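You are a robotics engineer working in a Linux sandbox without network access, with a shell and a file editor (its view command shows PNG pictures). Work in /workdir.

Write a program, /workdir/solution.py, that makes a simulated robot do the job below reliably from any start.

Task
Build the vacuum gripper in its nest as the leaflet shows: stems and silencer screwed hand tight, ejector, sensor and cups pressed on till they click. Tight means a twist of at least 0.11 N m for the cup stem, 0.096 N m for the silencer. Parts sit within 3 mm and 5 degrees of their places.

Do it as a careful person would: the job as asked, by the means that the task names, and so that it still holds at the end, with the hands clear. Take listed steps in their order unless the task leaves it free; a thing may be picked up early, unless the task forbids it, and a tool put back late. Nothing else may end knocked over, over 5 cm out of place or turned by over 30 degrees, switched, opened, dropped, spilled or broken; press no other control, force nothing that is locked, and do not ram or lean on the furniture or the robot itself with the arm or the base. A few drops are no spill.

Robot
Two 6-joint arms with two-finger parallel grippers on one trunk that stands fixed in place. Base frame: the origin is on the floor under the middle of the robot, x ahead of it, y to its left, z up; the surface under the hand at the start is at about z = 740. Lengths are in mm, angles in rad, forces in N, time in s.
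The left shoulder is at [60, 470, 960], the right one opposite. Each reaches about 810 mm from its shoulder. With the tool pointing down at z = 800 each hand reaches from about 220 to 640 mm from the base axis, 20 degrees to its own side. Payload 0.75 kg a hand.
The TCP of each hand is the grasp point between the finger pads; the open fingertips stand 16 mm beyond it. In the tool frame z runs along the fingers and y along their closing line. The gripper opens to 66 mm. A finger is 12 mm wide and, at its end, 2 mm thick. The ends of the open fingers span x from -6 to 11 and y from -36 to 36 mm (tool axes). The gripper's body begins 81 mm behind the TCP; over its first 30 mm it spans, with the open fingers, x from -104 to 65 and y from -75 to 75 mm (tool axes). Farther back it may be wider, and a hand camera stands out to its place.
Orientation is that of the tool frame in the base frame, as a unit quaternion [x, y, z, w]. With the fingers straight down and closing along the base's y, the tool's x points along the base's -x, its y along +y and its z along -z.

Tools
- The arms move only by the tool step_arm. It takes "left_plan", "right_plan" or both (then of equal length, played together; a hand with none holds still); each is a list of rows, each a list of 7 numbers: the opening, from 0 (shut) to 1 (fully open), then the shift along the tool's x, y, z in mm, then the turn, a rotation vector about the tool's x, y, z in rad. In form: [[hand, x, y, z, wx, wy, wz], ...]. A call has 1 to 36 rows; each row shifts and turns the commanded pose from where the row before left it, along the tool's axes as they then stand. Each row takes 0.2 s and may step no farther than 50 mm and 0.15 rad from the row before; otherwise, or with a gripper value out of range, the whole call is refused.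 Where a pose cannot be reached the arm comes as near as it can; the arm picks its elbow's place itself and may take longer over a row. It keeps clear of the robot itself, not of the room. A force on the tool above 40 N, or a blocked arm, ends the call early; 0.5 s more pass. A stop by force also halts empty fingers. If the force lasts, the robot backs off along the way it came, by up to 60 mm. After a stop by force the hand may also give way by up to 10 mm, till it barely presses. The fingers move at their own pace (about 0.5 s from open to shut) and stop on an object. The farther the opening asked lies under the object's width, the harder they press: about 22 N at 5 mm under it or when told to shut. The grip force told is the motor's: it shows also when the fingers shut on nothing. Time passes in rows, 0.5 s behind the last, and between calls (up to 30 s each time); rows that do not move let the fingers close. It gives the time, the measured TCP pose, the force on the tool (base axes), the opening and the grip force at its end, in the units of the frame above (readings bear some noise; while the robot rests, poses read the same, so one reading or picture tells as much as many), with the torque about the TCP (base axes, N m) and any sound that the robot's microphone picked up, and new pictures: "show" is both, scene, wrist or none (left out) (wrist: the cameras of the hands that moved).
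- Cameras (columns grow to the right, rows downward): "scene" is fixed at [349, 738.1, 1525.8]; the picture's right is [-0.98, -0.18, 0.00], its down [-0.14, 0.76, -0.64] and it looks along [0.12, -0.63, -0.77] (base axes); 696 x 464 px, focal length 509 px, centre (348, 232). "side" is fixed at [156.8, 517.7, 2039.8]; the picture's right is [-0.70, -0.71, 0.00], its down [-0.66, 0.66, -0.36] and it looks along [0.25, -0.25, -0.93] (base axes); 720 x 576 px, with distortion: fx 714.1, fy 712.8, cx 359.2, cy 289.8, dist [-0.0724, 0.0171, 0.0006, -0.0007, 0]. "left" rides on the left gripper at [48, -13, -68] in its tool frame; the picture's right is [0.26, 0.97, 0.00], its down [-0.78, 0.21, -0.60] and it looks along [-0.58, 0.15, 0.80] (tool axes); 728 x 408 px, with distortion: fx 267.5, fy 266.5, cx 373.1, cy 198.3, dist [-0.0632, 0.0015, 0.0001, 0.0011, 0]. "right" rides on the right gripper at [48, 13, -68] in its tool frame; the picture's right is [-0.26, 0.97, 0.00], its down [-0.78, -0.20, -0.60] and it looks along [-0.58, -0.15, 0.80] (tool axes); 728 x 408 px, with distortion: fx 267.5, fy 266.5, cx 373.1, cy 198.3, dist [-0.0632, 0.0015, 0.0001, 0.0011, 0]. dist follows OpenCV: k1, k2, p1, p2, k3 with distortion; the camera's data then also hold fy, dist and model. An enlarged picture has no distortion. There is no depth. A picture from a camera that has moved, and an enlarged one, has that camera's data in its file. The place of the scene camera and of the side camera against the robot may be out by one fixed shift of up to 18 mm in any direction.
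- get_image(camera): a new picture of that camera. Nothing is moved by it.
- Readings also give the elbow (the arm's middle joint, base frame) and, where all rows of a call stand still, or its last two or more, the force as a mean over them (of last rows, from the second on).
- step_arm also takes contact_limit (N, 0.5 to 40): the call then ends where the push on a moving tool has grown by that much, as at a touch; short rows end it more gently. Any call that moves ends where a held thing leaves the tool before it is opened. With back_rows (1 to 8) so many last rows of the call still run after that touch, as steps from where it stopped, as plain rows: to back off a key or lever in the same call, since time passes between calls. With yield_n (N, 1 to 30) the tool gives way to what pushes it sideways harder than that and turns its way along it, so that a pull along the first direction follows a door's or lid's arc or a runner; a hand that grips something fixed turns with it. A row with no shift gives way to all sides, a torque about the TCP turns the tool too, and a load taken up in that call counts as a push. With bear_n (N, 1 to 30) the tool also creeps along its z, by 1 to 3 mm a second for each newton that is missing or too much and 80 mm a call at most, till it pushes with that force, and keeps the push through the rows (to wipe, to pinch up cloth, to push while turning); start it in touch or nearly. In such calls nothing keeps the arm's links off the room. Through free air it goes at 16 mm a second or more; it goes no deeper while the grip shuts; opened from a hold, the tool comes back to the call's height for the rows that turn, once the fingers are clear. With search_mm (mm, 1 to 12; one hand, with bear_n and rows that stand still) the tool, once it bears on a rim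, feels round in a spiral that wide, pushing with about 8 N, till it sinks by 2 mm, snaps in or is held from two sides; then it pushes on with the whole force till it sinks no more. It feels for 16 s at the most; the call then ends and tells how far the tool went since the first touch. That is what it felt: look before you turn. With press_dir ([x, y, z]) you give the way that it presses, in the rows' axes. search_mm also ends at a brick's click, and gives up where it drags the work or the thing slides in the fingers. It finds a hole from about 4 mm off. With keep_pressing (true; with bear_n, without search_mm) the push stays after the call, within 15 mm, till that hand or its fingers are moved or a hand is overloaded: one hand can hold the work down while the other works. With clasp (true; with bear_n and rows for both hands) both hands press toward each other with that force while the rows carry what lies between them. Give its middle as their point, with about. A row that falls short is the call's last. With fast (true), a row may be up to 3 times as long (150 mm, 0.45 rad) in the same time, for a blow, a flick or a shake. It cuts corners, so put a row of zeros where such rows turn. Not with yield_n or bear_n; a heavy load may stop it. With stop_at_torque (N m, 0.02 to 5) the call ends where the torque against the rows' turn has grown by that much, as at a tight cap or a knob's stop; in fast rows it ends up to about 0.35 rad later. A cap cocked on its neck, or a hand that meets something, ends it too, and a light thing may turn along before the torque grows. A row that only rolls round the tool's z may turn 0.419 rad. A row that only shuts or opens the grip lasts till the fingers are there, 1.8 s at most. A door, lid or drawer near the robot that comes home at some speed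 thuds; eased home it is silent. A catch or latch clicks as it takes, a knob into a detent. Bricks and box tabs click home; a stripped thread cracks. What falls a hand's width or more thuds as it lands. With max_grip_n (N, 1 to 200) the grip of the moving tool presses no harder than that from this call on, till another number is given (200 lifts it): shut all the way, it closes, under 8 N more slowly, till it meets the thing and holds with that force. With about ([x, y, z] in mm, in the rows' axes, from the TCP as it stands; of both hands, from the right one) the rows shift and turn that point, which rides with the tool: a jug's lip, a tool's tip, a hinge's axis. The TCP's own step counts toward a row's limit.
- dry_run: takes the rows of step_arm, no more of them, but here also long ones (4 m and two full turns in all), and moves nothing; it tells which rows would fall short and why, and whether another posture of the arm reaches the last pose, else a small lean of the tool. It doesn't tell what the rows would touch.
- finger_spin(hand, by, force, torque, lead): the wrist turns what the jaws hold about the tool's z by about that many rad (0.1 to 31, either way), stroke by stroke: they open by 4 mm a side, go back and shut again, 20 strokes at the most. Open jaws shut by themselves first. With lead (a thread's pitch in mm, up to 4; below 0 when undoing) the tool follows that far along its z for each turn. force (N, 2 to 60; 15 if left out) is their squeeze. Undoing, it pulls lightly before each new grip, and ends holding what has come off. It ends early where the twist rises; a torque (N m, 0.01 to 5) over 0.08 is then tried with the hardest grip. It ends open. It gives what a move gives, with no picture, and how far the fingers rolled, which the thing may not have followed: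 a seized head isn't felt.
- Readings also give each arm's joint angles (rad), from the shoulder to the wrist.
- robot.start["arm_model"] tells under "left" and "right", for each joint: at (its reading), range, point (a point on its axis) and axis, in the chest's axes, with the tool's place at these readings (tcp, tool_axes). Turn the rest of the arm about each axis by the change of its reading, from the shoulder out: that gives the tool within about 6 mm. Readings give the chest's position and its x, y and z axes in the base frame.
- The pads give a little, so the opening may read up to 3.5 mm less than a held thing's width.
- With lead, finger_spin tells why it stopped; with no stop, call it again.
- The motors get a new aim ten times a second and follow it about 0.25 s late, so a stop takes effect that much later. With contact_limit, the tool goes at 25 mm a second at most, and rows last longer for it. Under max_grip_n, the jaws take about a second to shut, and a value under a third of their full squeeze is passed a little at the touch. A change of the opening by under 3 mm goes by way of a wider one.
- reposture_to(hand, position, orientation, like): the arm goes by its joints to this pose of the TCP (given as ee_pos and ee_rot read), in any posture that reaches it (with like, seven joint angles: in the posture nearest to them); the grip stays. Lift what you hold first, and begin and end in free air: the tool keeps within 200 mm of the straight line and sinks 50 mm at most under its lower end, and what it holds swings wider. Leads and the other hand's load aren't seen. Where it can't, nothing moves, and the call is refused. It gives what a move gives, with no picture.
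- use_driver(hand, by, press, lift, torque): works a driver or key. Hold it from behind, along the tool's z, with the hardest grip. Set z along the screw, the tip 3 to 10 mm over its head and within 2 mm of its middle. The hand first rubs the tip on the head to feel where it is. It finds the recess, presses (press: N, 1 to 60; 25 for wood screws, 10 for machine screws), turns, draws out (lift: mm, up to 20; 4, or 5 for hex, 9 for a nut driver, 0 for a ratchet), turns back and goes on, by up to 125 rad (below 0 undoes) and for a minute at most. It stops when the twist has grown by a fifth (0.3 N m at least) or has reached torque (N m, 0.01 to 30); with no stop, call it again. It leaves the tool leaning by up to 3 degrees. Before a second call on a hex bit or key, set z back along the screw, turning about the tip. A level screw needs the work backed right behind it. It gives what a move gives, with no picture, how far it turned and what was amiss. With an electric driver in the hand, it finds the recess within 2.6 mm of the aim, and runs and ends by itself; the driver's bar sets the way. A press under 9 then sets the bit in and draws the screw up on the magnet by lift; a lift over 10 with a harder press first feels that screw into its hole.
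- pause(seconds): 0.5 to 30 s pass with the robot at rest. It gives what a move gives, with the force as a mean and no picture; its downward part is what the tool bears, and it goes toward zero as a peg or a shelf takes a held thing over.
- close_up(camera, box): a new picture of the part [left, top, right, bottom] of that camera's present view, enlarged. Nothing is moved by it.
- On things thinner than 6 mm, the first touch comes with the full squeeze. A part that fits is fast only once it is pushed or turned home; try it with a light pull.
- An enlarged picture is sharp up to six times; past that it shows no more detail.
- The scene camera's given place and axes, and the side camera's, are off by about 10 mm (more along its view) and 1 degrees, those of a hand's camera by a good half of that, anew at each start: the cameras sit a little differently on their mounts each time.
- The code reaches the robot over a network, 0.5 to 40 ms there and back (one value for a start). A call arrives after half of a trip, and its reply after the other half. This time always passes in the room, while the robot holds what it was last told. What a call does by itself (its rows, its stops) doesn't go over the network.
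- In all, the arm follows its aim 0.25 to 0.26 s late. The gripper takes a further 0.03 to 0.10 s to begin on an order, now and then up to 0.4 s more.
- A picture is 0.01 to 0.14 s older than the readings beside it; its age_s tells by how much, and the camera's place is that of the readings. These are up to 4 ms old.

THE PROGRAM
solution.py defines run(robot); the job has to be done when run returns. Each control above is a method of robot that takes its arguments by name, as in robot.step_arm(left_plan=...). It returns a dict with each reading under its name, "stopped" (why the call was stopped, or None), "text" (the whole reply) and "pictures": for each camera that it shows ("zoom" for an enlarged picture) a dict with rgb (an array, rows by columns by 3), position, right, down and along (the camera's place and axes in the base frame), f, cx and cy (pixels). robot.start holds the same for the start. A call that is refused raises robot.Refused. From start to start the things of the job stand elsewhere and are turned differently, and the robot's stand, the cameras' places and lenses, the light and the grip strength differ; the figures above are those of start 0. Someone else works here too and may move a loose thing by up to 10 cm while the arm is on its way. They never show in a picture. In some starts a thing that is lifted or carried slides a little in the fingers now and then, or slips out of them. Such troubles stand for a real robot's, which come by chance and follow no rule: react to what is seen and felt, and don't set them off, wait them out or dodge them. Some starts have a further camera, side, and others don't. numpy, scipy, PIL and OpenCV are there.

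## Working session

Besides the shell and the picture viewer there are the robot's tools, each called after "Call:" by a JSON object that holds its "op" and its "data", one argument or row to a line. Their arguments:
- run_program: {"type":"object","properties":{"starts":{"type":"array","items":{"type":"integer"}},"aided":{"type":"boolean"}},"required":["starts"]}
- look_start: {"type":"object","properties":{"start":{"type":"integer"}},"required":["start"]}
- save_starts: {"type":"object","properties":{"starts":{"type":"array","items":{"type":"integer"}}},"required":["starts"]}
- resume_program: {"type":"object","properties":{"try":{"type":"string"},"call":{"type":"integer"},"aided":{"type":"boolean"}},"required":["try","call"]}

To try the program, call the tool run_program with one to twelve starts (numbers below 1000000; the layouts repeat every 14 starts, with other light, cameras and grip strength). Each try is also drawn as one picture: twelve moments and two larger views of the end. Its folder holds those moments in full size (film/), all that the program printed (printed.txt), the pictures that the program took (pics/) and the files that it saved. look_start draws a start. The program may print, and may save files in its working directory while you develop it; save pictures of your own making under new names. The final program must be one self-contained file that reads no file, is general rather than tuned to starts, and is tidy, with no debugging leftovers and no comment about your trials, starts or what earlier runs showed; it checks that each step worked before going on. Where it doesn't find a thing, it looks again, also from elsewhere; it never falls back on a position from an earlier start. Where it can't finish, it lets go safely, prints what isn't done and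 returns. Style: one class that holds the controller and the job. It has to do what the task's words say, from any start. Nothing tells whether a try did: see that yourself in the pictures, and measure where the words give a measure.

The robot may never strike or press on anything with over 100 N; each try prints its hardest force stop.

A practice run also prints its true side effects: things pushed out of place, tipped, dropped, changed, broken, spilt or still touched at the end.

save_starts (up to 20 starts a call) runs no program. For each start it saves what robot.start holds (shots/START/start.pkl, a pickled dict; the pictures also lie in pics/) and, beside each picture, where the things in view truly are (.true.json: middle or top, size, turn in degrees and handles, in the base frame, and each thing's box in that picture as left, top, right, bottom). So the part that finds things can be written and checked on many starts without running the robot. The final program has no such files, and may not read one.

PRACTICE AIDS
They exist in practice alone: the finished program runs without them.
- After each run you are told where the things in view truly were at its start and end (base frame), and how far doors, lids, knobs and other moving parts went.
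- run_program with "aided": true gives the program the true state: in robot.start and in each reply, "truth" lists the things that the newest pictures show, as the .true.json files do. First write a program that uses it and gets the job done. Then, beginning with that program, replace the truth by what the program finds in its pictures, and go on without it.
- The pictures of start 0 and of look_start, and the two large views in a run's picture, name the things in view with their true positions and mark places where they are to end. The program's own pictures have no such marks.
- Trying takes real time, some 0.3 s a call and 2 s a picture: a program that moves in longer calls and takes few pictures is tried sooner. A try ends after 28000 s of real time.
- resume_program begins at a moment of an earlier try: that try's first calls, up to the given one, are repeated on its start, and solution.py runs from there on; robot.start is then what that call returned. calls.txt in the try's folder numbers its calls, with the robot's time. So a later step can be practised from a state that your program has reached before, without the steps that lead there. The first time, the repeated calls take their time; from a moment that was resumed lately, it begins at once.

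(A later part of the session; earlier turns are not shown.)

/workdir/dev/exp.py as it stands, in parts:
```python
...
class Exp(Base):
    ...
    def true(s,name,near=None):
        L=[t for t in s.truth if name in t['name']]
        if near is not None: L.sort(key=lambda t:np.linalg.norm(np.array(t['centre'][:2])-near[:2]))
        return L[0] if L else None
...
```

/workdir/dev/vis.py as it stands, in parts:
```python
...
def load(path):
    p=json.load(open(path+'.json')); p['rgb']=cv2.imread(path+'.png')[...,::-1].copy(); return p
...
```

```bash
cd /workdir; cat dev/job0.py; cat dev/dbg.py; cat dev/rec.py; cat dev/mont.py
```

```text
from things import *

GRIP = np.array([3., 0., 11.])  # where a part is held, in the tool's axes
CLEAR_Z = 895.


class Base:
    def __init__(self, robot):
        self.robot = robot
        self.left, self.right = Arm('left', robot.start), Arm('right', robot.start)
        self.reply = robot.start

    # ---------------------------------------------------------------- controls
    def call(self, control, **arguments):
        reply = getattr(self.robot, control)(**arguments)
        if 'left_ee_pos' in reply:
            self.reply = reply
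            self.left.update(reply)
            self.right.update(reply)
        return reply

    def jump(self, arm, q):
        """Go by the joints; this also makes the arm's command known again."""
        arm.told = q - arm.slack(q)[0]
        T = arm.read(arm.told)
        self.call('reposture_to', hand=arm.name, position=T[:3, 3].tolist(),
                  orientation=Rotation.from_matrix(T[:3, :3]).as_quat().tolist(), like=np.insert(q, 2, 0).tolist())
        arm.aim, arm.sense = arm.q, np.zeros(6)

    def play(self, arm, steps, learn=True, **options):
        """steps: (joint readings to reach, opening in mm or None, joint torques to add or None)."""
        rows, before = [], arm.q
        T, stride = arm.read(arm.told), 3 if options.get('fast') else 1
        for q, opening, torque in steps:
            arm.opening = arm.opening if opening is None else opening
            arm.sense, arm.aim = np.clip(arm.sense + (q - arm.aim) / .0015, -1, 1), q
            middle, half = arm.slack(q)
            told = q - middle + arm.sense * half + (0 if torque is None else torque / arm.STIFFNESS)
            ahead = [told]
            while ahead:
                U = arm.read(ahead[-1])
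                d = untwist(inv(T) @ U)
                if np.linalg.norm(d[:3]) > 49.5 * stride or np.linalg.norm(d[3:]) > .149 * stride:
                    ahead.append((arm.told + ahead[-1]) / 2)
                else:
                    rows.append([float(np.clip(arm.opening / 66, 0, 1)), *d.tolist()])
                    T, arm.told = U, ahead.pop()
        show = options.pop('show', None)
        for k in range(0, len(rows), 36):
            extra = dict(show=show) if show and k + 36 >= len(rows) else {}
            reply = self.call('step_arm', **{arm.name + '_plan': rows[k:k + 36]}, **options, **extra)
            if reply['stopped']:
                arm.aim, arm.sense = arm.q, np.zeros(6)
                arm.told = arm.q - arm.slack(arm.q)[0]
                return reply
        if learn:
            slid = (abs(arm.q - before) > .006) * np.clip(arm.q - arm.aim, -.008, .008)
            arm.trim += .3 * slid * np.array([arm.sense > .99, arm.sense < -.99])
        return reply

    def line(self, arm, start, goal, mm=40., rad=.13):
        """Joint readings along a straight way of the tool."""
        turn, shift = rotvec(goal[:3, :3] @ start[:3, :3].T), goal[:3, 3] - start[:3, 3]
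        n = int(max(np.linalg.norm(shift) / mm, np.linalg.norm(turn) / rad)) + 1
        return [arm.solve(pose(rot(turn * s) @ start[:3, :3], start[:3, 3] + shift * s)) for s in np.arange(1, n + 1) / n]

    def route(self, arm, goal, clear=CLEAR_Z):
        """Up, over by the joints, and down."""
        start = arm.tool(arm.aim)
        up, over = [raised(T, max(0, clear - apply(T, GRIP)[2])) for T in (start, goal)]
        qs = self.line(arm, start, up) if up[2, 3] > start[2, 3] else []
        a, b = arm.solve(up), arm.solve(over)
        n = int(max(np.linalg.norm(up[:3, 3] - over[:3, 3]) / 42, np.linalg.norm(rotvec(up[:3, :3] @ over[:3, :3].T)) / .125, abs(a - b).max() / .2)) + 1
        for q in np.linspace(a, b, n + 1)[1:]:
            T = arm.tool(q)
            qs.append(arm.solve(raised(T, max(0, clear - apply(T, GRIP)[2]))))
        return qs + (self.line(arm, over, goal, 25) if over[2, 3] > goal[2, 3] else [])

    def travel(self, arm, goal, opening=None, **options):
        return self.play(arm, [(q, opening, None) for q in self.route(arm, goal)], **options)

    def move(self, arm, goal, opening=None, mm=20., **options):
        return self.play(arm, [(q, opening, None) for q in self.line(arm, arm.tool(arm.aim), goal, mm, .08)], **options)

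    def nudge(self, arm, point, shift, opening=None, mm=3., **options):
        """Shift a point of the tool a little from where it is; the other joints are left slack."""
        n = int(np.linalg.norm(shift) / mm) + 1
        arm.aim, arm.sense = arm.q, np.zeros(6)
        return self.play(arm, [(arm.inch(arm.q, point, np.array(shift) * s), opening, None) for s in np.arange(1, n + 1) / n], **options)

    def settle(self, arm, point, goal, within=.6, tries=3):
        for _ in range(tries):
            miss = goal - apply(arm.tool(), point)
            if np.hypot(*miss[:2]) < within and abs(miss[2]) < 2 * within:
                break
            self.nudge(arm, point, miss, learn=False)

    # ---------------------------------------------------------------- looking
    def look(self, arm):
        return View(self.call('get_image', camera=arm.name)['pictures'][arm.name])

    def zoom(self, arm, points, margin=8):
        """An enlarged picture that holds these points (camera axes)."""
        wide = arm.lens
        u = wide.project(points)
        box = np.clip(np.r_[u.min(0) - margin, u.max(0) + margin], 0, np.r_[wide.size, wide.size])
        return View(self.call('close_up', camera=arm.name, box=[int(x) for x in box])['pictures']['zoom'])

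    def own_blockers(self, arm):
        return placed(fingers(arm.width) + knuckles(arm.width), inv(arm.mount))

    def see_fingers(self, arm, view):
        fit = Fit(view, fingers(arm.width), inv(arm.mount), 'dark', 14, sigmas(6, .7), step=.7)
        if fit.share > .75:
            close = self.zoom(arm, apply(fit.T, [(x, y, z) for x, z in((8, 16), (-10, -6)) for y in (-40, 40)]))
            fine = Fit(close, fingers(arm.width), fit.T, 'dark', 1, sigmas(6, .7), step=.5)
            fit = fine if fine.share > .75 else fit
            arm.mount, arm.finger_fit = inv(fit.T), (fit.T, root_of(fit.weight, sigmas(.15, .1)))
        return fit

    def see_frame(self, arm, view, reach=5., doubt=sigmas(4, 1), blockers=(), keep=True):
        fit = Fit(view, FRAME, inv(arm.camera()) @ arm.frame, 'blue', reach, doubt, self.own_blockers(arm) + list(blockers))
        if keep and fit.share > .7:
            arm.sights.append((arm.q, fit.T, root_of(fit.weight, sigmas(.6, .15))))
        return fit


def holding(point, yaw, tilt):
    """The tool's pose with its grip at a point."""
    R = facing(yaw, tilt)
    return pose(R, point - R @ GRIP)


def bearing(arm, point):
    return np.arctan2(point[1] - arm.shoulder[1], point[0] - arm.shoulder[0])
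"""development: overlays and old logs with the new library"""
import pickle,glob,json,sys,time; sys.path.insert(0,'/workdir/dev')
from part1 import *
from mont import mont
np.set_printoptions(precision=2,suppress=True,linewidth=220)
def d6(T): x=untwist(T); return np.r_[x[:3],x[3:]/DEG]
def draw(v,shapes,T,im=None,col=(0,255,255),k=1,blockers=()):
    if im is None: im=cv2.resize(v.rgb.astype(np.uint8)[...,::-1],None,fx=k,fy=k,interpolation=cv2.INTER_CUBIC)
    P=apply(T,outline(shapes,inv(T)[:3,3],1.)[0])
    for u in project(v,P[in_sight(v,P,blockers)]): cv2.circle(im,tuple(np.round((u+.5)*k-.5).astype(int)),0,col,-1)
    return im
def pics(run):
    L=pickle.load(open(f'/workdir/runs/{run}/log.pkl','rb')); F=[(f,json.load(open(f))) for f in sorted(glob.glob(f'/workdir/runs/{run}/pics/*.json'),key=lambda f:int(f.split('/')[-1].split('_')[0])) if 'true' not in f]
    j=0
    for e in L:
        e['views']={}
        for c,p in (e['r'].get('pictures') or {}).items():
            for k in range(j,len(F)):
                f,d=F[k]
                if f.endswith(c+'.json') and np.allclose(d['position'],p['position'],atol=.11) and abs(d['cx']-p['cx'])<.1:
                    q=dict(p); q['rgb']=cv2.imread(f[:-4]+'png')[...,::-1]; e['views'][c]=view_of(q); e['file']=f; j=k+(e['call']!='start'); break
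    return L
def old_arm(path,name='left'):
    o=pickle.load(open(path,'rb')); a=arm_of(name,pickle.load(open('/workdir/shots/0/start.pkl','rb'))); b=o[name]
    for k in('home','points','axes','rest','offsets','mount','frame'): setattr(a,k,getattr(b,k))
    return a,o
"""Development only: wraps the robot and records every call."""
import pickle, os, time, copy, numpy as np, cv2
class Rec:
    def __init__(self, robot, name):
        self._r=robot; self.start=robot.start; self.Refused=robot.Refused
        self._log=[]; self._name=name; self.n=0
        self._add('start',{},robot.start)
    def _add(self,name,kw,r):
        q={k:v for k,v in r.items() if k!='pictures'}
        q['pictures']={c:{k:v for k,v in p.items() if k!='rgb'} for c,p in (r.get('pictures') or {}).items()}
        self._log.append(dict(n=self.n,call=name,kw=copy.deepcopy(kw),r=q))
    def note(self,**kw):
        self._log.append(dict(n=self.n,call='note',kw=copy.deepcopy(kw),r={}))
    def __getattr__(self,name):
        f=getattr(self._r,name)
        def g(**kw):
            self.n+=1
            try: r=f(**kw)
            except self.Refused as e:
                self._log.append(dict(n=self.n,call=name,kw=kw,r={'refused':str(e)})); raise
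            self._add(name,kw,r); return r
        return g
    def save(self):
        pickle.dump(self._log,open(self._name+'.pkl','wb'))
import sys,cv2,numpy as np,os
def mont(I,out,cols=2,w=None,labels=None):
    I=[cv2.imread(x) if isinstance(x,str) else x for x in I]
    w=w or max(i.shape[1] for i in I)
    I=[cv2.resize(i,(w,int(i.shape[0]*w/i.shape[1])),interpolation=cv2.INTER_AREA) for i in I]
    if labels:
        for i,l in zip(I,labels): cv2.putText(i,l,(4,14),0,0.45,(0,255,255),1,cv2.LINE_AA)
    rows=[]
    for k in range(0,len(I),cols):
        L=I[k:k+cols]; h=max(i.shape[0] for i in L); r=np.zeros((h,w*cols,3),np.uint8)
        for j,i in enumerate(L): r[:i.shape[0],j*w:(j+1)*w]=i
        rows.append(r)
    cv2.imwrite(out,np.vstack(rows))
if __name__=='__main__':
    cols=int(sys.argv[1]); w=int(sys.argv[2]); f=sys.argv[3:]
    mont(f,'/workdir/view/m.png',cols,w,[os.path.basename(x)[:-4] for x in f])
```

```bash
cd /workdir; cat dev/exp.py; cat dev/plan0.py; cat solution.py; cat /tmp/b.py; cat /tmp/tr.py; ls shots/0 shots/0/pics
```

```text
"""development helpers"""
import pickle,time
from job0 import *
from rec import Rec
from t1 import draw
np.set_printoptions(precision=2,suppress=True,linewidth=200)
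def d6(T): x=untwist(T); return np.r_[x[:3],x[3:]/DEG]
class Exp(Base):
    def __init__(s,robot,state=None):
        s.rb=Rec(robot,'log'); s.t0=time.time(); s.truth={}; s.k=0; s.robot=s.rb; s.reply=robot.start
        if not state: super().__init__(s.rb)
        s.first=robot.start
        if state:
            d=pickle.load(open(state,'rb')); s.__dict__.update(d); s.rb.start=s.first; s.left.update(robot.start); s.right.update(robot.start)
    def checkpoint(s,name):
        pickle.dump({k:v for k,v in s.__dict__.items() if k not in('rb','robot','t0','reply')},open(name+'.pkl','wb')); print('CHECKPOINT',name,'call',s.rb.n)
    def call(s,c,**kw):
        r=super().call(c,**kw)
        if r.get('truth'): s.truth=r['truth']
        extra=[l for l in r['text'].split('\n') if not l.startswith(('left_','right_','chest','time:','taken','left joints allow','right joints allow'))]
        extra=[l for l in extra if 'cx and cy' not in l and not l.startswith('stops so far')]
        if extra or r.get('stopped'): print('  #',s.rb.n,c,r.get('stopped'),extra)
        return r
    def show(s,v,items,name,k=1,blockers=()):
        im=None
        for sh,T in items: im=draw(v,sh,T,im,k=k,blockers=blockers)
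        s.k+=1; cv2.imwrite('o%02d_%s.png'%(s.k,name),im)
    def status(s,a,tag=''):
        r=s.reply; print(tag,'#%d t=%.0f'%(s.rb.n,r['time']),'grip',apply(a.tool(),GRIP),'dq',((a.q-a.aim)*1e3).round(1),'w',a.width,a.squeeze,'F',r[a.name+'_ft_force'],r[a.name+'_torque'])
    def true(s,name,near=None):
        L=[t for t in s.truth if name in t['name']]
        if near is not None: L.sort(key=lambda t:np.linalg.norm(np.array(t['centre'][:2])-near[:2]))
        return L[0] if L else None
    def view(s,r,a): return View(r['pictures'][a.name])
    def calib(s,a,c):
        a.frame=pose(t=(*c[:2],794.))
        for k,(dx,dy,z,dyaw,tl) in enumerate([(-110,60,960,0,0),(-50,70,870,40,12),(-40,-20,880,-45,25),(10,-50,880,5,35)] if a is s.left else [(-150,-160,930,0,10),(-130,-100,890,35,30),(-110,-130,900,-30,30)]):
            p=np.array([c[0]+dx,c[1]+dy,z]); 
            while a.solve(holding(p,bearing(a,p)+dyaw*DEG,tl*DEG)) is None or a.solve(holding(p,bearing(a,p)+dyaw*DEG,tl*DEG))[2]<.6: p[:2]-=unit(p[:2]-a.shoulder[:2])*10
            G=holding(p,bearing(a,p)+dyaw*DEG,tl*DEG)
            if k==0:
                s.jump(a,a.solve(G)); v=s.look(a); f=s.see_fingers(a,v); print('fingers',f.share,d6(a.mount@inv(a.drawn_mount)))
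                best=max((Fit(v,FRAME,inv(a.camera())@shifted(a.frame,(x,y,0)),'blue',25,sigmas(20,4),s.own_blockers(a)) for x in(-20,20) for y in(-20,20)),key=lambda f:f.count)
                a.sights.append((a.q,best.T,root_of(best.weight,sigmas(.6,.15)))); f=best
            else:
                v=s.view(s.travel(a,G,show='wrist'),a); s.status(a); f=s.see_frame(a,v,12,sigmas(10,3))
            print('frame',f.share,f.count,d6(inv(a.frame)@a.camera()@f.T)); a.calibrate(); print('  ',a.offsets/DEG,d6(a.frame),d6(inv(a.frame)@a.camera()@f.T))
    def fit_part(s,v,kind,T,doubt,bl,reach=5):
        F=[Fit(v,kind.shapes,T@pose(rot(UP*y*DEG)),kind.colour,r,doubt,bl,step=.7,coloured=kind.coloured,search=True) for y in((0,20,40) if kind is SILENCER else (0,)) for r in ((reach,) if kind is SILENCER else (reach,0))]
        return max(F,key=lambda f:f.merit)
    def box(s,a,T,r=20): return s.zoom(a,apply(T,[(x,y,z) for x in(-r,r) for y in(-r,r) for z in(-6,36)]))
    def see_part(s,a,kind,X,reach=8,tilt=.3,name=''):
        T=inv(a.camera())@X; v=s.box(a,T,kind.radius+reach+2); f=s.fit_part(v,kind,T,sigmas((8,8,3),(tilt,tilt,15)),s.own_blockers(a),reach)
        s.show(v,[(kind.shapes,f.T)],kind.name+name); print(' see %.2f %.2f'%(f.score,f.merit),d6(inv(X)@a.camera()@f.T)); return a.camera()@f.T
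    def in_hand(s,a,kind,H,doubt=sigmas(3,(5,5,15))):
        T=inv(a.mount)@H; v=s.box(a,T)
        f=s.fit_part(v,kind,T,doubt,s.own_blockers(a)); s.show(v,[(kind.shapes,f.T)],'held',blockers=s.own_blockers(a))
        print(' in hand %.2f %.2f'%(f.score,f.merit),d6(inv(H)@a.mount@f.T)); return a.mount@f.T
    def pick(s,a,kind,p,yaw,tilt):
        X=pose(t=(*p[:2],759.5)); G=lambda dz:holding(X[:3,3]+UP*(kind.grip+dz),yaw,tilt); wide=2*kind.radius+14
        s.travel(a,G(45),opening=50); s.status(a,'above'); X=s.see_part(a,kind,X,reach=10)
        s.move(a,G(30),opening=wide); s.move(a,G(8),mm=10); s.status(a,'down'); s.settle(a,GRIP,apply(G(0),GRIP)); s.status(a,'settled'); print('  want',apply(G(0),GRIP))
        H=inv(a.tool())@X
        s.play(a,[(a.aim,0,None)]*2,learn=False); s.status(a,'shut')
        s.nudge(a,GRIP,UP*18,mm=6); s.status(a,'lift'); s.move(a,G(60))
        return s.in_hand(a,kind,H)
    def sight(s,a,kind,H,xy,seat=0):
        v=s.look(a); bl=placed(kind.shapes,inv(a.mount)@H)
        f=s.see_frame(a,v,blockers=bl); F=a.camera()@f.T; d=d6(inv(a.frame)@F); a.frame=F
        P=inv(F)@a.tool()@H; t=s.true(kind.name,F[:3,3]+[*xy,0]); print(' frame %.2f'%f.share,d[:3],'tip',apply(P,(0,0,-kind.spigot))-[*xy,seat],P[:2,2]/DEG, t and (t['centre'],t['yaw'],t['tilt'],t['foot_top_z']))
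    def align(s,a,kind,H,xy,yaw,gap,seat=0,off=(0,0)):
        def goal(gap):
            P=pose(t=apply(a.frame,(*xy,seat+kind.spigot+gap))); T=P@inv(H); now=np.arctan2(T[1,1],T[0,1])-np.pi/2
            return turned(T,P[:3,3],UP*(yaw-now))
        tip=apply(H,(0,0,-kind.spigot))
        s.travel(a,goal(gap+10))
        for k in range(2):
            s.sight(a,kind,H,xy,seat); s.settle(a,tip,apply(a.frame,(*np.add(xy,off),seat+gap))); s.status(a,'hover')
        s.sight(a,kind,H,xy,seat); return tip
    def press(s,a,point,force): 
        J=a.jacobian(a.aim+a.offsets,point); return J[:3].T@np.array(force)/1000
from job0 import *

def cloud(corners, step):
    """Points along all the lines between the corners."""
    C=np.array(corners,float); hull=ConvexHull(C); out=[]
    for s in hull.simplices:
        for i,j in((0,1),(1,2),(0,2)):
            p,q=C[s[i]],C[s[j]]; n=int(np.linalg.norm(q-p)/step)+2
            out.append(np.linspace(p,q,n))
    P=np.vstack(out); return P[np.unique(np.rint(P/step*1.5),axis=0,return_index=True)[1]]
def boxc(xs,ys,zs): return [(x,y,z) for x in xs for y in ys for z in zs]
FINGER=np.vstack([cloud([(8,0,16),(-2,0,16),(8,2,16),(-2,2,16)]+boxc((-16,16),(4,20),(-25,)),4),
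                  cloud(boxc((-16,16),(4,20),(-25,))+boxc((-26,27),(5,26),(-44,-68)),6)])
BODY=np.vstack([cloud(boxc((-22,31),(-75,75),(-68,-96)),10),cloud(boxc((-110,-35),(-22,22),(-86,-130)),10),cloud(boxc((-35,25),(-30,30),(-96,-211)),15)])
CUBE=cloud(boxc((-9,9),(-9,9),(-19,0)),4)
def hand(arm,width):
    F=FINGER+[0,width/2,0]
    return np.vstack([F,F*[1,-1,1],BODY,apply(arm.drawn_mount,CUBE)])
def clearance(P,frame,posts):
    """posts: x,y,radius,top"""
    L=apply(inv(frame),P)
    c=np.maximum(np.maximum(abs(L[:,0])-64,abs(L[:,1])-93),L[:,2]).min()
    c=min(c,(frame[0,3]+105+.5*(P[:,2]-740)-P[:,0]).min())
    for x,y,r,top in posts: c=min(c,np.maximum(np.hypot(P[:,0]-x,P[:,1]-y)-r,P[:,2]-top).min())
    return c
def easy(arm,q,elbow=.5):
    return q is not None and q[2]>elbow and q[4]>.3 and abs(q[3])<2.6 and (q>arm.limits[:,0]+.05).all() and (q<arm.limits[:,1]-.05).all()
if __name__=='__main__':
    import pickle,time
    a=Arm('left',pickle.load(open('/workdir/shots/0/start.pkl','rb'))); print(a.limits, len(hand(a,30)))
    for c in((524,150),(574,150),(574,100),(624,150)):
        F=pose(t=(*c,794)); posts=[(c[0],c[1],10.4,824),(c[0],c[1]+43,11,818),(c[0],c[1]-43,9,823)]
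        for xy in CORNERS:
            p=apply(F,(*xy,12)); b=bearing(a,p); print(c,xy,'d %.0f'%np.hypot(*(p-a.shoulder)[:2]),end=': ')
            for tilt in range(0,60,5):
                ok=[]
                for y in range(-100,101,4):
                    T=holding(p,b+y*DEG,tilt*DEG)
                    if easy(a,a.solve(T)) and easy(a,a.solve(raised(T,8))) and clearance(apply(T,hand(a,30)),F,posts)>3: ok.append(y)
                if ok:
                    runs=np.split(ok,np.where(np.diff(ok)>4)[0]+1); r=max(runs,key=len); print('%d[%d,%d]'%(tilt,r[0],r[-1]),end=' ')
            print(); posts+= [(p[0],p[1],11,812),(p[0],p[1],4,827),(p[0],p[1],7.5,818)]
import sys; sys.path.insert(0,'/workdir/dev')
from exp import *
def run(robot):
  try:
    e=Exp(robot,'/workdir/runs/022_start0/cup_picked.pkl'); a=e.left; H=e.H; tip=H[:3,3]
    xy=(49,-78); barb=apply(a.frame,(*xy,33)); near=np.array([573,72])
    def tell(tag):
        T=inv(a.camera())@pose(t=barb); e.zoom(a,apply(T,[(x,y,z) for x in(-20,20) for y in(-20,20) for z in(-33,36)]))
        t=e.true('suction',near); s=e.true('cup stem',near); r=e.reply; f=e.true('frame')
        print(tag,'#%d'%e.rb.n,(apply(a.tool(),tip)-barb).round(1),'w',a.width,'Fz',r['left_ft_force'][2],(t['centre'],t['tilt'],t['foot_top_z']),s and (s['centre'],s['foot_top_z'][1]),f and f['tilt']); return t,s
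    def goal(gap):
        T=pose(t=barb+UP*gap)@inv(H); return turned(T,barb,UP*(bearing(a,barb)+20*DEG-np.arctan2(T[1,1],T[0,1])+np.pi/2))
    def lower(xy,z,step=1.5,most=5):
        want=apply(a.tool(),tip)[2]
        for k in range(14):
            now=apply(a.tool(),tip)
            if now[2]<z+.5 or now[2]-want>most: break
            want=max(min(want,now[2])-step,z-most-.1); q=a.inch(a.q,tip,np.r_[xy-now[:2],-step]); a.aim=a.q; a.sense=np.zeros(6)
            e.play(a,[(q,None,e.press(a,now,(0,0,-.8*max(0,now[2]-step-want))))],learn=False); print('    ',(apply(a.tool(),tip)-barb).round(1),'%.1f'%(want-barb[2]))
    e.travel(a,goal(16)); e.look(a); tell('hover')
    e.settle(a,tip,barb+UP*10); e.look(a); t,s=tell('settled')
    off=np.array(s['centre'][:2])-t['centre'][:2]; g=apply(a.tool(),tip)[:2]+off; top=apply(a.tool(),tip)[2]-(t['centre'][2]-14.8-827); print('goal',g-barb[:2],top-barb[2])
    e.g=g; e.top=top; e.checkpoint('hover')
    lower(g,top+3); e.look(a); tell('low'); lower(g,top-9); e.look(a); t,s=tell('down'); e.checkpoint('down')
    if t['centre'][2]-14.8-s['foot_top_z'][1]<-1.5:
      for F in (4,6,8,10,12,14):
        now=apply(a.tool(),tip); q=a.inch(a.q,tip,-UP*.5); a.aim=a.q; a.sense=np.zeros(6)
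        r=e.play(a,[(q,None,e.press(a,now,(0,0,-F)))]*2,learn=False); tell('press %d'%F)
        if 'snap' in r['text']: break
      e.play(a,[(a.q,None,None)]*2,learn=False); e.play(a,[(a.aim,56,None)]*2,learn=False); e.nudge(a,GRIP,UP*40,mm=10); tell('up')
      e.checkpoint('cup_done')
  finally: e.rb.save(); print(time.time()-e.t0)
import sys; sys.path.insert(0,'/workdir/dev')
from dbg import *
AREAS=dict(red=(300,3000),green=(40,400),warm=(60,1500))
def blobs(view,cam):
    out=[]
    for colour,(least,most) in AREAS.items():
        mask=cv2.morphologyEx((colour_map(view,colour)>.5).astype(np.uint8),cv2.MORPH_CLOSE,np.ones((3,3)))
        n,lab,stats,centres=cv2.connectedComponentsWithStats(mask)
        for k in range(1,n):
            if stats[k,4]<8: continue
            r=rays(view,centres[k]+[[0,0],[1,0],[0,1]])@cam[:3,:3].T
            if r[0,2]>-.3: continue
            far=(778-cam[2,3])/r[0,2]; area=stats[k,4]*far**2*np.linalg.norm(np.cross(r[1]-r[0],r[2]-r[0]))
            out.append((colour,centres[k],cam[:3,3]+far*r[0],area,colour_map(view,'yellow')[lab==k].mean()))
    return out
I=[]; S={}
for i in range(14):
    s=pickle.load(open(f'/workdir/shots/{i}/start.pkl','rb'))
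    for h in('left','right'):
        a=arm_of(h,s); v=a.lens; im=v.rgb.astype(np.uint8)[...,::-1].copy(); T=json.load(open(f'/workdir/shots/{i}/pics/000_{h}.true.json'))['things']
        B=blobs(v,camera(a)); hit=set()
        for c,u,at,area,y in B:
            t=[t for t in T if t['box'][0]-1<=u[0]<=t['box'][2]+1 and t['box'][1]-1<=u[1]<=t['box'][3]+1 and t['size'][0]<40]
            S.setdefault((t[0]['name'] if t else 'other',c),[]).append((int(area),round(float(y),1)))
            if AREAS[c][0]<area<AREAS[c][1]: cv2.circle(im,tuple(u.astype(int)),9,dict(red=(255,255,0),green=(255,0,255),warm=(0,255,0))[c],1)
        if i in(0,3,6,7,10,11) and h=='left': I.append(im)
for k,v in sorted(S.items()): print(k,len(v),np.percentile([x[0] for x in v],[0,10,50,90,100]),np.percentile([x[1] for x in v],[0,10,50,90,100]))
mont(I,'/workdir/view/m.png',2)
import pickle,sys
L=pickle.load(open(f'/workdir/runs/{sys.argv[1]}/log.pkl','rb'))
for e in L:
    T=e['r'].get('truth')
    if T and e['n']>=int(sys.argv[2]): print(e['n'],e['call'],[(t['name'][:7],t['centre'],t['yaw'],t['tilt'],t['foot_top_z']) for t in T if any(k in t['name'] for k in sys.argv[3:])])
shots/0:
pics
start.pkl

shots/0/pics:
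000_left.json
000_left.png
000_left.true.json
000_right.json
000_right.png
000_right.true.json
000_scene.json
000_scene.png
000_scene.true.json
000_side.json
000_side.png
000_side.true.json
```

View /workdir/start0/pics/000_scene.png

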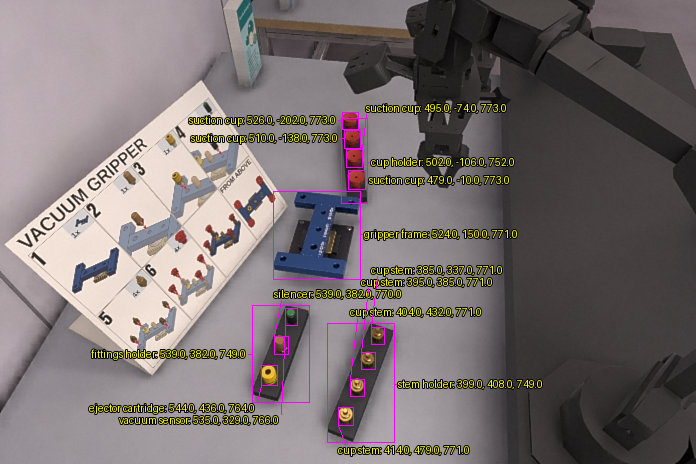

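View /workdir/start0/pics/000_left.png

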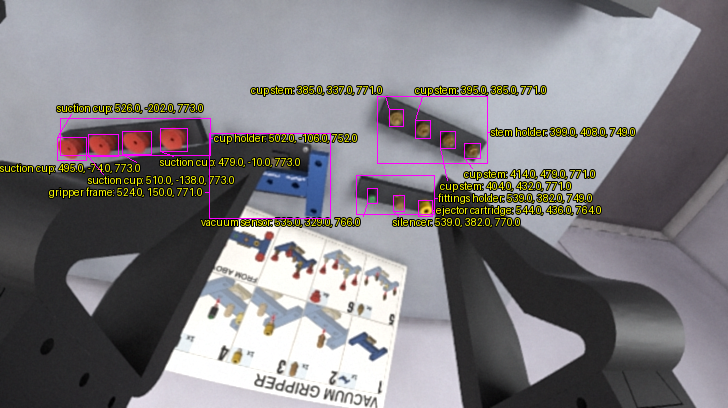

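```bash
cd /workdir; sed -i "s/t=\[t for t in T if t\['box'\]/t=[t for t in T if 'box' in t and t['box']/" /tmp/b.py; python3 /tmp/b.py; python3 - <<'E'
import json
for i in range(14):
    T=json.load(open(f'/workdir/shots/{i}/pics/000_scene.true.json'))['things']
    print(i,[(t['name'][:9],[int(x) for x in t['centre'][:2]],t.get('yaw')) for t in T if 'holder' in t['name'] or 'frame' in t['name'] or 'leaf' in t['name']])
print(T[0]); print(set(t['name'] for t in T))
E
```

```text
('cup stem', 'warm') 73 [  12.   449.6  500.   564.6 1326. ] [0.  0.  0.  0.1 0.1]
('ejector cartridge', 'warm') 14 [743.  754.3 845.  947.8 998. ] [0.5 0.5 0.6 0.6 0.6]
('other', 'red') 206 [ 20.   70.  137.5 272.  638. ] [0. 0. 0. 0. 0.]
('other', 'warm') 578 [  11.    61.   172.   751.5 6813. ] [0.  0.  0.  0.  0.3]
('silencer', 'warm') 15 [317.  493.2 549.  615.  623. ] [0. 0. 0. 0. 0.]
('suction cup', 'red') 72 [  68.   835.  1110.  1584.8 3724. ] [0. 0. 0. 0. 0.]
('suction cup', 'warm') 141 [  8.  18.  57. 202. 574.] [0. 0. 0. 0. 0.]
('vacuum sensor', 'green') 16 [ 79.  122.  154.  181.5 189. ] [0. 0. 0. 0. 0.]
0 [('cup holde', [502, -106], -76.0), ('gripper f', [524, 150], -90.0), ('stem hold', [399, 408], -101.0), ('fittings ', [539, 382], -95.0)]
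1 [('stem hold', [465, 397], -82.0), ('cup holde', [566, -128], -107.0), ('gripper f', [524, 150], -90.0), ('fittings ', [630, 419], -104.0), ('leaflet', [753, 99], -87.0)]
2 [('stem hold', [411, 372], -109.0), ('gripper f', [524, 150], -90.0), ('cup holde', [582, -147], -74.0), ('fittings ', [584, 340], -113.0)]
3 [('stem hold', [413, 425], -64.0), ('fittings ', [550, 431], -74.0), ('gripper f', [524, 150], -90.0)]
4 [('cup holde', [407, -54], -70.0), ('stem hold', [480, 401], -59.0), ('gripper f', [574, 150], -90.0), ('fittings ', [624, 415], -90.0)]
5 [('stem hold', [421, 420], -56.0), ('gripper f', [524, 150], -90.0), ('fittings ', [563, 366], -88.0), ('cup holde', [576, -98], -83.0)]
6 [('stem hold', [420, 364], -98.0), ('fittings ', [518, 382], -76.0), ('gripper f', [524, 150], -90.0), ('cup holde', [556, -166], -75.0), ('leaflet', [777, 263], -82.0)]
7 [('cup holde', [444, -152], -73.0), ('stem hold', [398, 243], -56.0), ('gripper f', [574, 100], -90.0), ('fittings ', [556, 320], -115.0)]
8 [('cup holde', [484, -134], -103.0), ('stem hold', [479, 373], -103.0), ('gripper f', [574, 150], -90.0), ('fittings ', [596, 383], -89.0)]
9 [('cup holde', [433, -139], -79.0), ('gripper f', [524, 150], -90.0), ('stem hold', [407, 370], -100.0), ('fittings ', [512, 382], -76.0)]
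10 [('cup holde', [409, -2], -89.0), ('stem hold', [398, 323], -78.0), ('gripper f', [574, 150], -90.0)]
11 [('cup holde', [394, -89], -72.0), ('gripper f', [524, 200], -90.0), ('stem hold', [472, 419], -78.0)]
12 [('cup holde', [543, -129], -82.0), ('stem hold', [359, 408], -104.0), ('gripper f', [524, 150], -90.0), ('fittings ', [529, 343], -90.0), ('leaflet', [753, 83], -82.0)]
13 [('stem hold', [464, 389], -83.0), ('gripper f', [524, 150], -90.0), ('cup holde', [540, -157], -64.0), ('fittings ', [584, 427], -97.0)]
{'name': 'silencer', 'centre': [584.0, 427.0, 770.0], 'size': [21.0, 18.0, 37.0], 'yaw': -97.0, 'tilt': 0, 'foot_top_z': [751.0, 788.0], 'box': [326, 202, 332, 213]}
{'cup holder', 'suction cup', 'gripper frame', 'stem holder', 'vacuum sensor', 'fittings holder', 'cup stem', 'ejector cartridge', 'silencer'}
```

View /workdir/view/m.png

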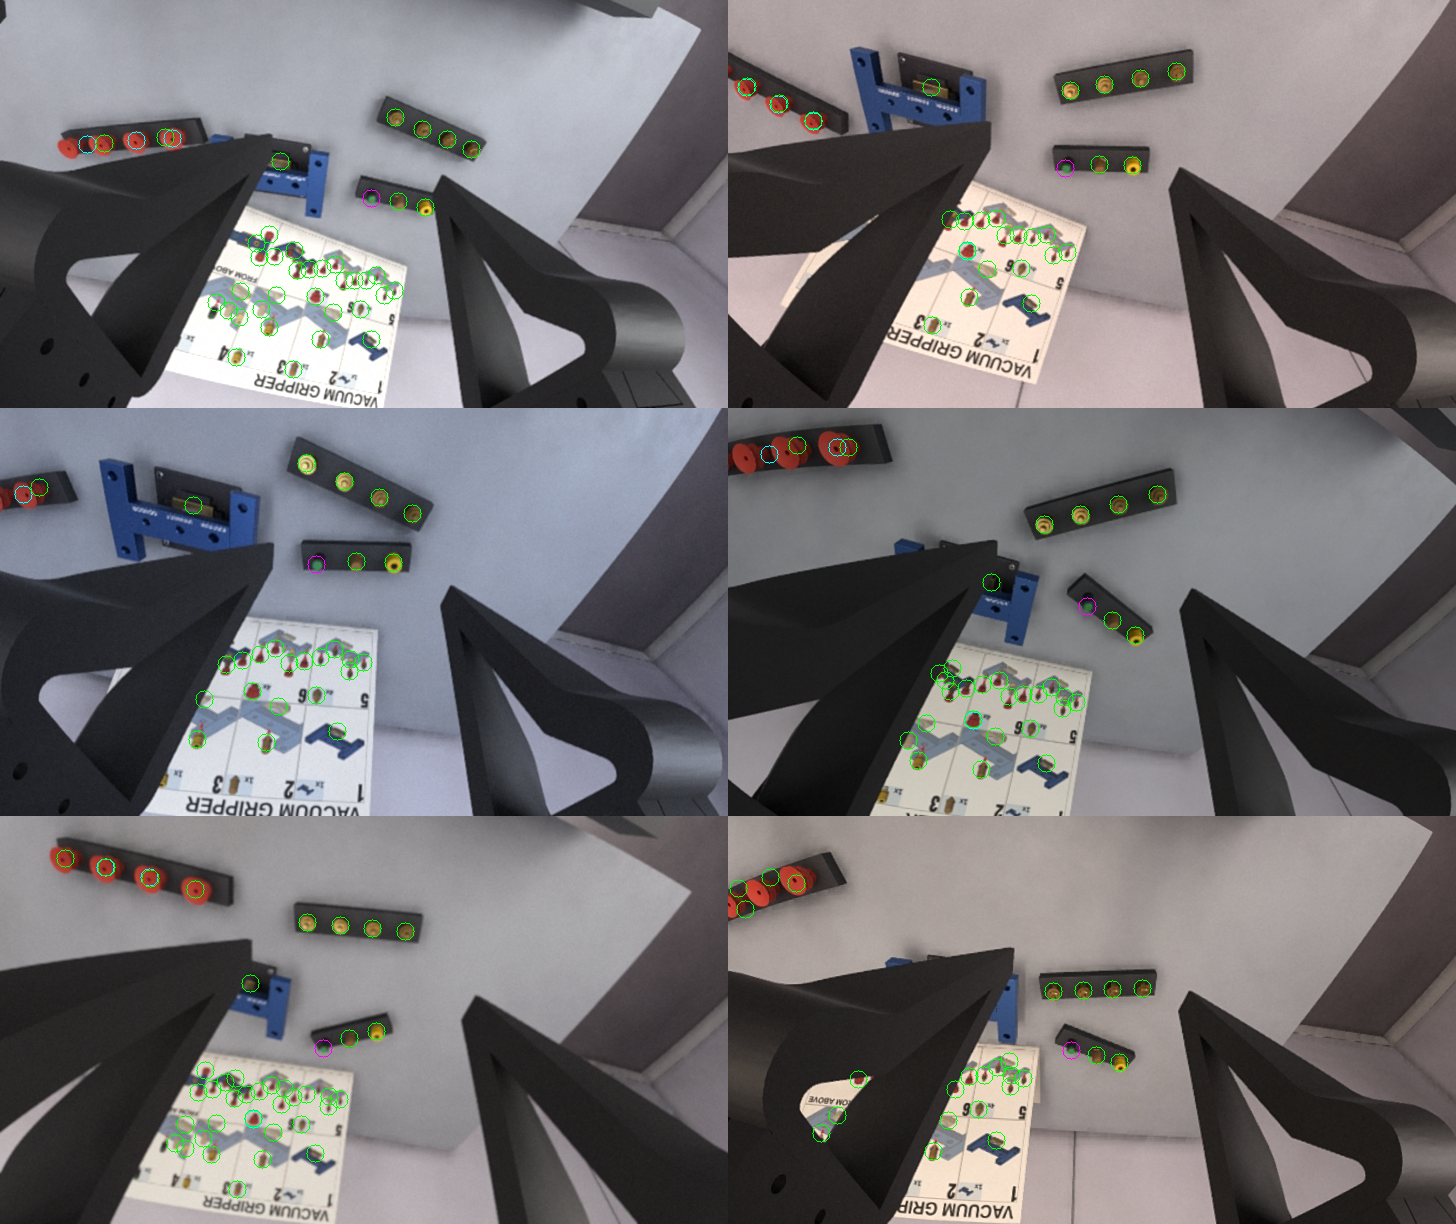

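```bash
cd /workdir; python3 dev/mont.py 4 460 $(for i in 1 2 3 4 5 6 7 8 10 11 12 13; do echo shots/$i/pics/000_scene.png; done); cp view/m.png view/m2.png; python3 /tmp/b.py >/dev/null
```

```text
(no output)
```

View /workdir/view/m2.png

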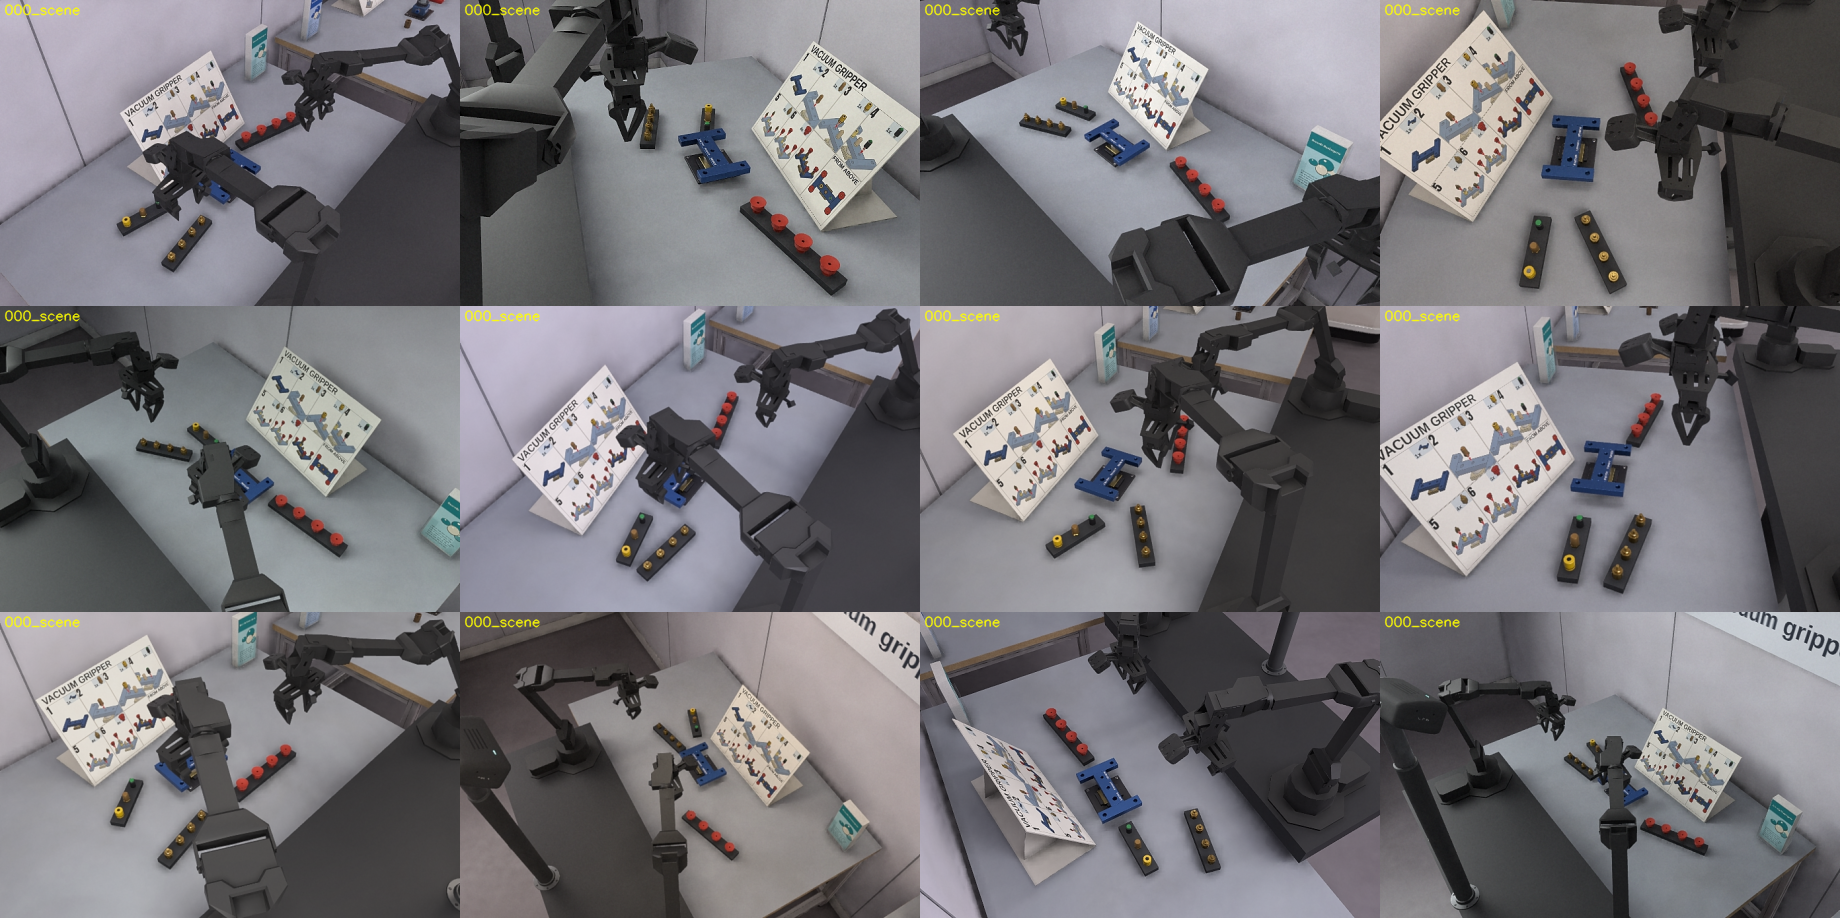

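```bash
cd /workdir; ls runs/021_start0 | head -20; cat runs/021_start0/solution.py 2>/dev/null; cat runs/017_start0/solution.py 2>/dev/null | tail -40; python3 - <<'E'
import pickle,numpy as np
for i in range(14):
    s=pickle.load(open(f'/workdir/shots/{i}/start.pkl','rb')); print(i,s['left_ee_pos'],s['right_ee_pos'],s['chest position'],list(s['pictures']))
L=pickle.load(open('/workdir/runs/023_start0/log.pkl','rb'))
print([ (e['call'],e['r'].get('heard'),e['r'].get('stopped')) for e in L if e['r'].get('heard') or e['r'].get('stopped')]); print(L[3]['call'],list(L[3]['r']))
print([list(e['r']) for e in L if e['call']=='close_up'][0])
E
```

```text
calls.txt
film
film.png
log.pkl
mid.pkl
pics
printed.txt
solution.py
stem_done.pkl
import sys; sys.path.insert(0,'/workdir/dev')
from exp import *
def run(robot):
  try:
    e=Exp(robot,'/workdir/runs/019_start0/stem_down.pkl'); a=e.left; tip=e.tip
    axis=apply(a.frame,(49,-78,0)); axis[2]+=1.5; b=bearing(a,axis); print(axis, apply(a.tool(),GRIP))
    def at(ang,z): return a.solve(holding(axis+UP*z,b+ang,30*DEG))
    def arc(a0,a1,z0,z1,opening,force=0,step=.145):
        n=int(abs(a1-a0)/step)+1; S=[]
        for s in np.arange(1,n+1)/n:
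            q=at(a0+(a1-a0)*s,z0+(z1-z0)*s); S.append((q,opening,a.jacobian(q+a.offsets,axis)[2]*-force/1000))
        return S
    def tell(tag,look=True):
        if look: e.look(a)
        t=e.true('cup stem',np.array([573,72])); f=e.true('frame'); r=e.reply
        print(tag,'#%d t=%.0f'%(e.rb.n,r['time']),(apply(a.tool(),GRIP)-axis).round(1),'dq',((a.q-a.aim)*1e3).round(0),'lag6 %.1f'%((a.q-a.told)[5]*1e3),'w',a.width,r['left_torque'][2],look and (t['centre'],t['yaw'],t['tilt'],t['foot_top_z'],f and (f['yaw'],f['tilt'])))
    A=46*DEG; z=16.; total=0
    e.play(a,arc(20*DEG,-A,z,z,0,1),learn=False); tell('first')
    for k in range(22):
        e.play(a,[(a.aim,34,None)]*2+arc(-A,A,z,z,34),learn=True); tell('  back',k%4==0)
        e.play(a,[(a.aim,0,None)]*3+arc(A,-A,z,z,0,1),learn=False); tell('stroke %d'%k); z=max(12,z-.25)
        if k in(12,): e.checkpoint('mid')
    e.play(a,[(a.aim,34,None)]*2+arc(-A,0,z,z,34)); tell('open'); e.nudge(a,GRIP,UP*40,mm=10); tell('up'); e.checkpoint('stem_done')
  finally: e.rb.save(); print(time.time()-e.t0)
import sys; sys.path.insert(0,'/workdir/dev')
from exp import *
def run(robot):
  try:
    e=Exp(robot,'/workdir/runs/016_start0/tight.pkl'); a=e.left
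    def T0(name): return np.array([t for t in e.T0 if name in t['name']][0]['centre'])+[-7,-4,0]
    def tell(tag,name,z0):
        e.look(a); t=e.true(name); r=e.reply
        print(tag,'#%d t=%.0f'%(e.rb.n,r['time']),'z %.1f'%(a.tool()[2,3]-z0),'dq',((a.q-a.aim)*1e3).round(0),'w',a.width,a.squeeze,'F',r['left_ft_force'],t and (t['centre'],t['yaw'],t['tilt'],t['foot_top_z']))
    for kind,xy in((EJECTOR,(0,43)),(SENSOR,(0,-43))):
        p=T0(kind.name)
        H=e.pick(a,kind,p,bearing(a,p),0); e.checkpoint(kind.name+'_picked')
        hole=apply(a.frame,(*xy,0))
        tip=e.align(a,kind,H,xy,bearing(a,hole),3); e.H=H; e.tip=tip; e.checkpoint(kind.name+'_aligned')
        z0=a.tool()[2,3]
        for k in range(3):
            e.nudge(a,tip,-UP*3,learn=False); tell('down',kind.name,z0)
        for F in (3,6,10,14,18,22,26,30):
            q=a.inch(a.q,tip,-UP*1.); a.aim=a.q; a.sense=np.zeros(6)
            r=e.play(a,[(q,None,e.press(a,apply(a.tool(),tip),(0,0,-F)))]*2,learn=False); tell('press %d'%F,kind.name,z0)
            if 'click' in r['text']: break
        e.play(a,[(a.q,None,None)]*2,learn=False); e.play(a,[(a.aim,2*kind.radius+12,None)]*2,learn=False); e.nudge(a,GRIP,UP*40,mm=10); tell('up',kind.name,z0)
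        e.checkpoint(kind.name+'_done')
  finally: e.rb.save(); print(time.time()-e.t0)
0 [322.0, 266.5, 1109.4] [288.8, 6.2, 1032.6] [0.0, -0.1, 960.0] ['scene', 'right', 'left', 'side']
1 [401.8, 432.6, 1009.7] [349.6, -41.1, 981.4] [-0.1, -0.0, 960.0] ['scene', 'right', 'left', 'side']
2 [333.8, 251.9, 1098.3] [282.9, -52.9, 1051.0] [0.1, 0.0, 960.2] ['scene', 'right', 'left', 'side']
3 [374.1, 404.2, 1084.1] [395.5, -606.2, 1028.6] [0.0, -0.0, 959.8] ['scene', 'right', 'left', 'side']
4 [351.2, 346.3, 1020.0] [286.9, 17.8, 981.3] [0.1, -0.0, 960.1] ['scene', 'right', 'left', 'side']
5 [338.4, 329.7, 1062.2] [286.5, -31.8, 1050.6] [0.0, -0.0, 960.1] ['scene', 'right', 'left', 'side']
6 [405.0, 358.0, 1053.0] [349.0, -44.9, 982.0] [-0.0, 0.0, 959.9] ['scene', 'right', 'left', 'side']
7 [353.8, 222.1, 1039.9] [348.5, -52.3, 982.0] [0.1, 0.1, 959.9] ['scene', 'right', 'left', 'side']
8 [398.3, 355.1, 1069.9] [349.8, -37.0, 981.8] [0.1, -0.1, 959.9] ['scene', 'right', 'left', 'side']
9 [343.8, 337.6, 1096.0] [352.1, -6.0, 980.9] [0.1, 0.0, 960.2] ['scene', 'right', 'left', 'side']
10 [311.1, 327.2, 1106.1] [349.8, -43.2, 1007.2] [0.0, 0.0, 960.0] ['scene', 'right', 'left', 'side']
11 [300.6, 371.8, 1067.4] [286.6, 26.3, 980.7] [-0.1, 0.1, 960.0] ['scene', 'right', 'left', 'side']
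12 [362.1, 364.4, 1067.5] [350.0, -36.7, 981.9] [-0.1, -0.1, 959.9] ['scene', 'right', 'left', 'side']
13 [328.2, 358.8, 1022.2] [353.0, -11.2, 1010.6] [0.1, 0.1, 959.9] ['scene', 'right', 'left', 'side']
[('step_arm', 'snap', None)]
close_up ['stopped', 'text', '1.86 times; it has an f, cx and cy of its own', 'truth', 'pictures']
['stopped', 'text', '1.86 times; it has an f, cx and cy of its own', 'truth', 'pictures']
```

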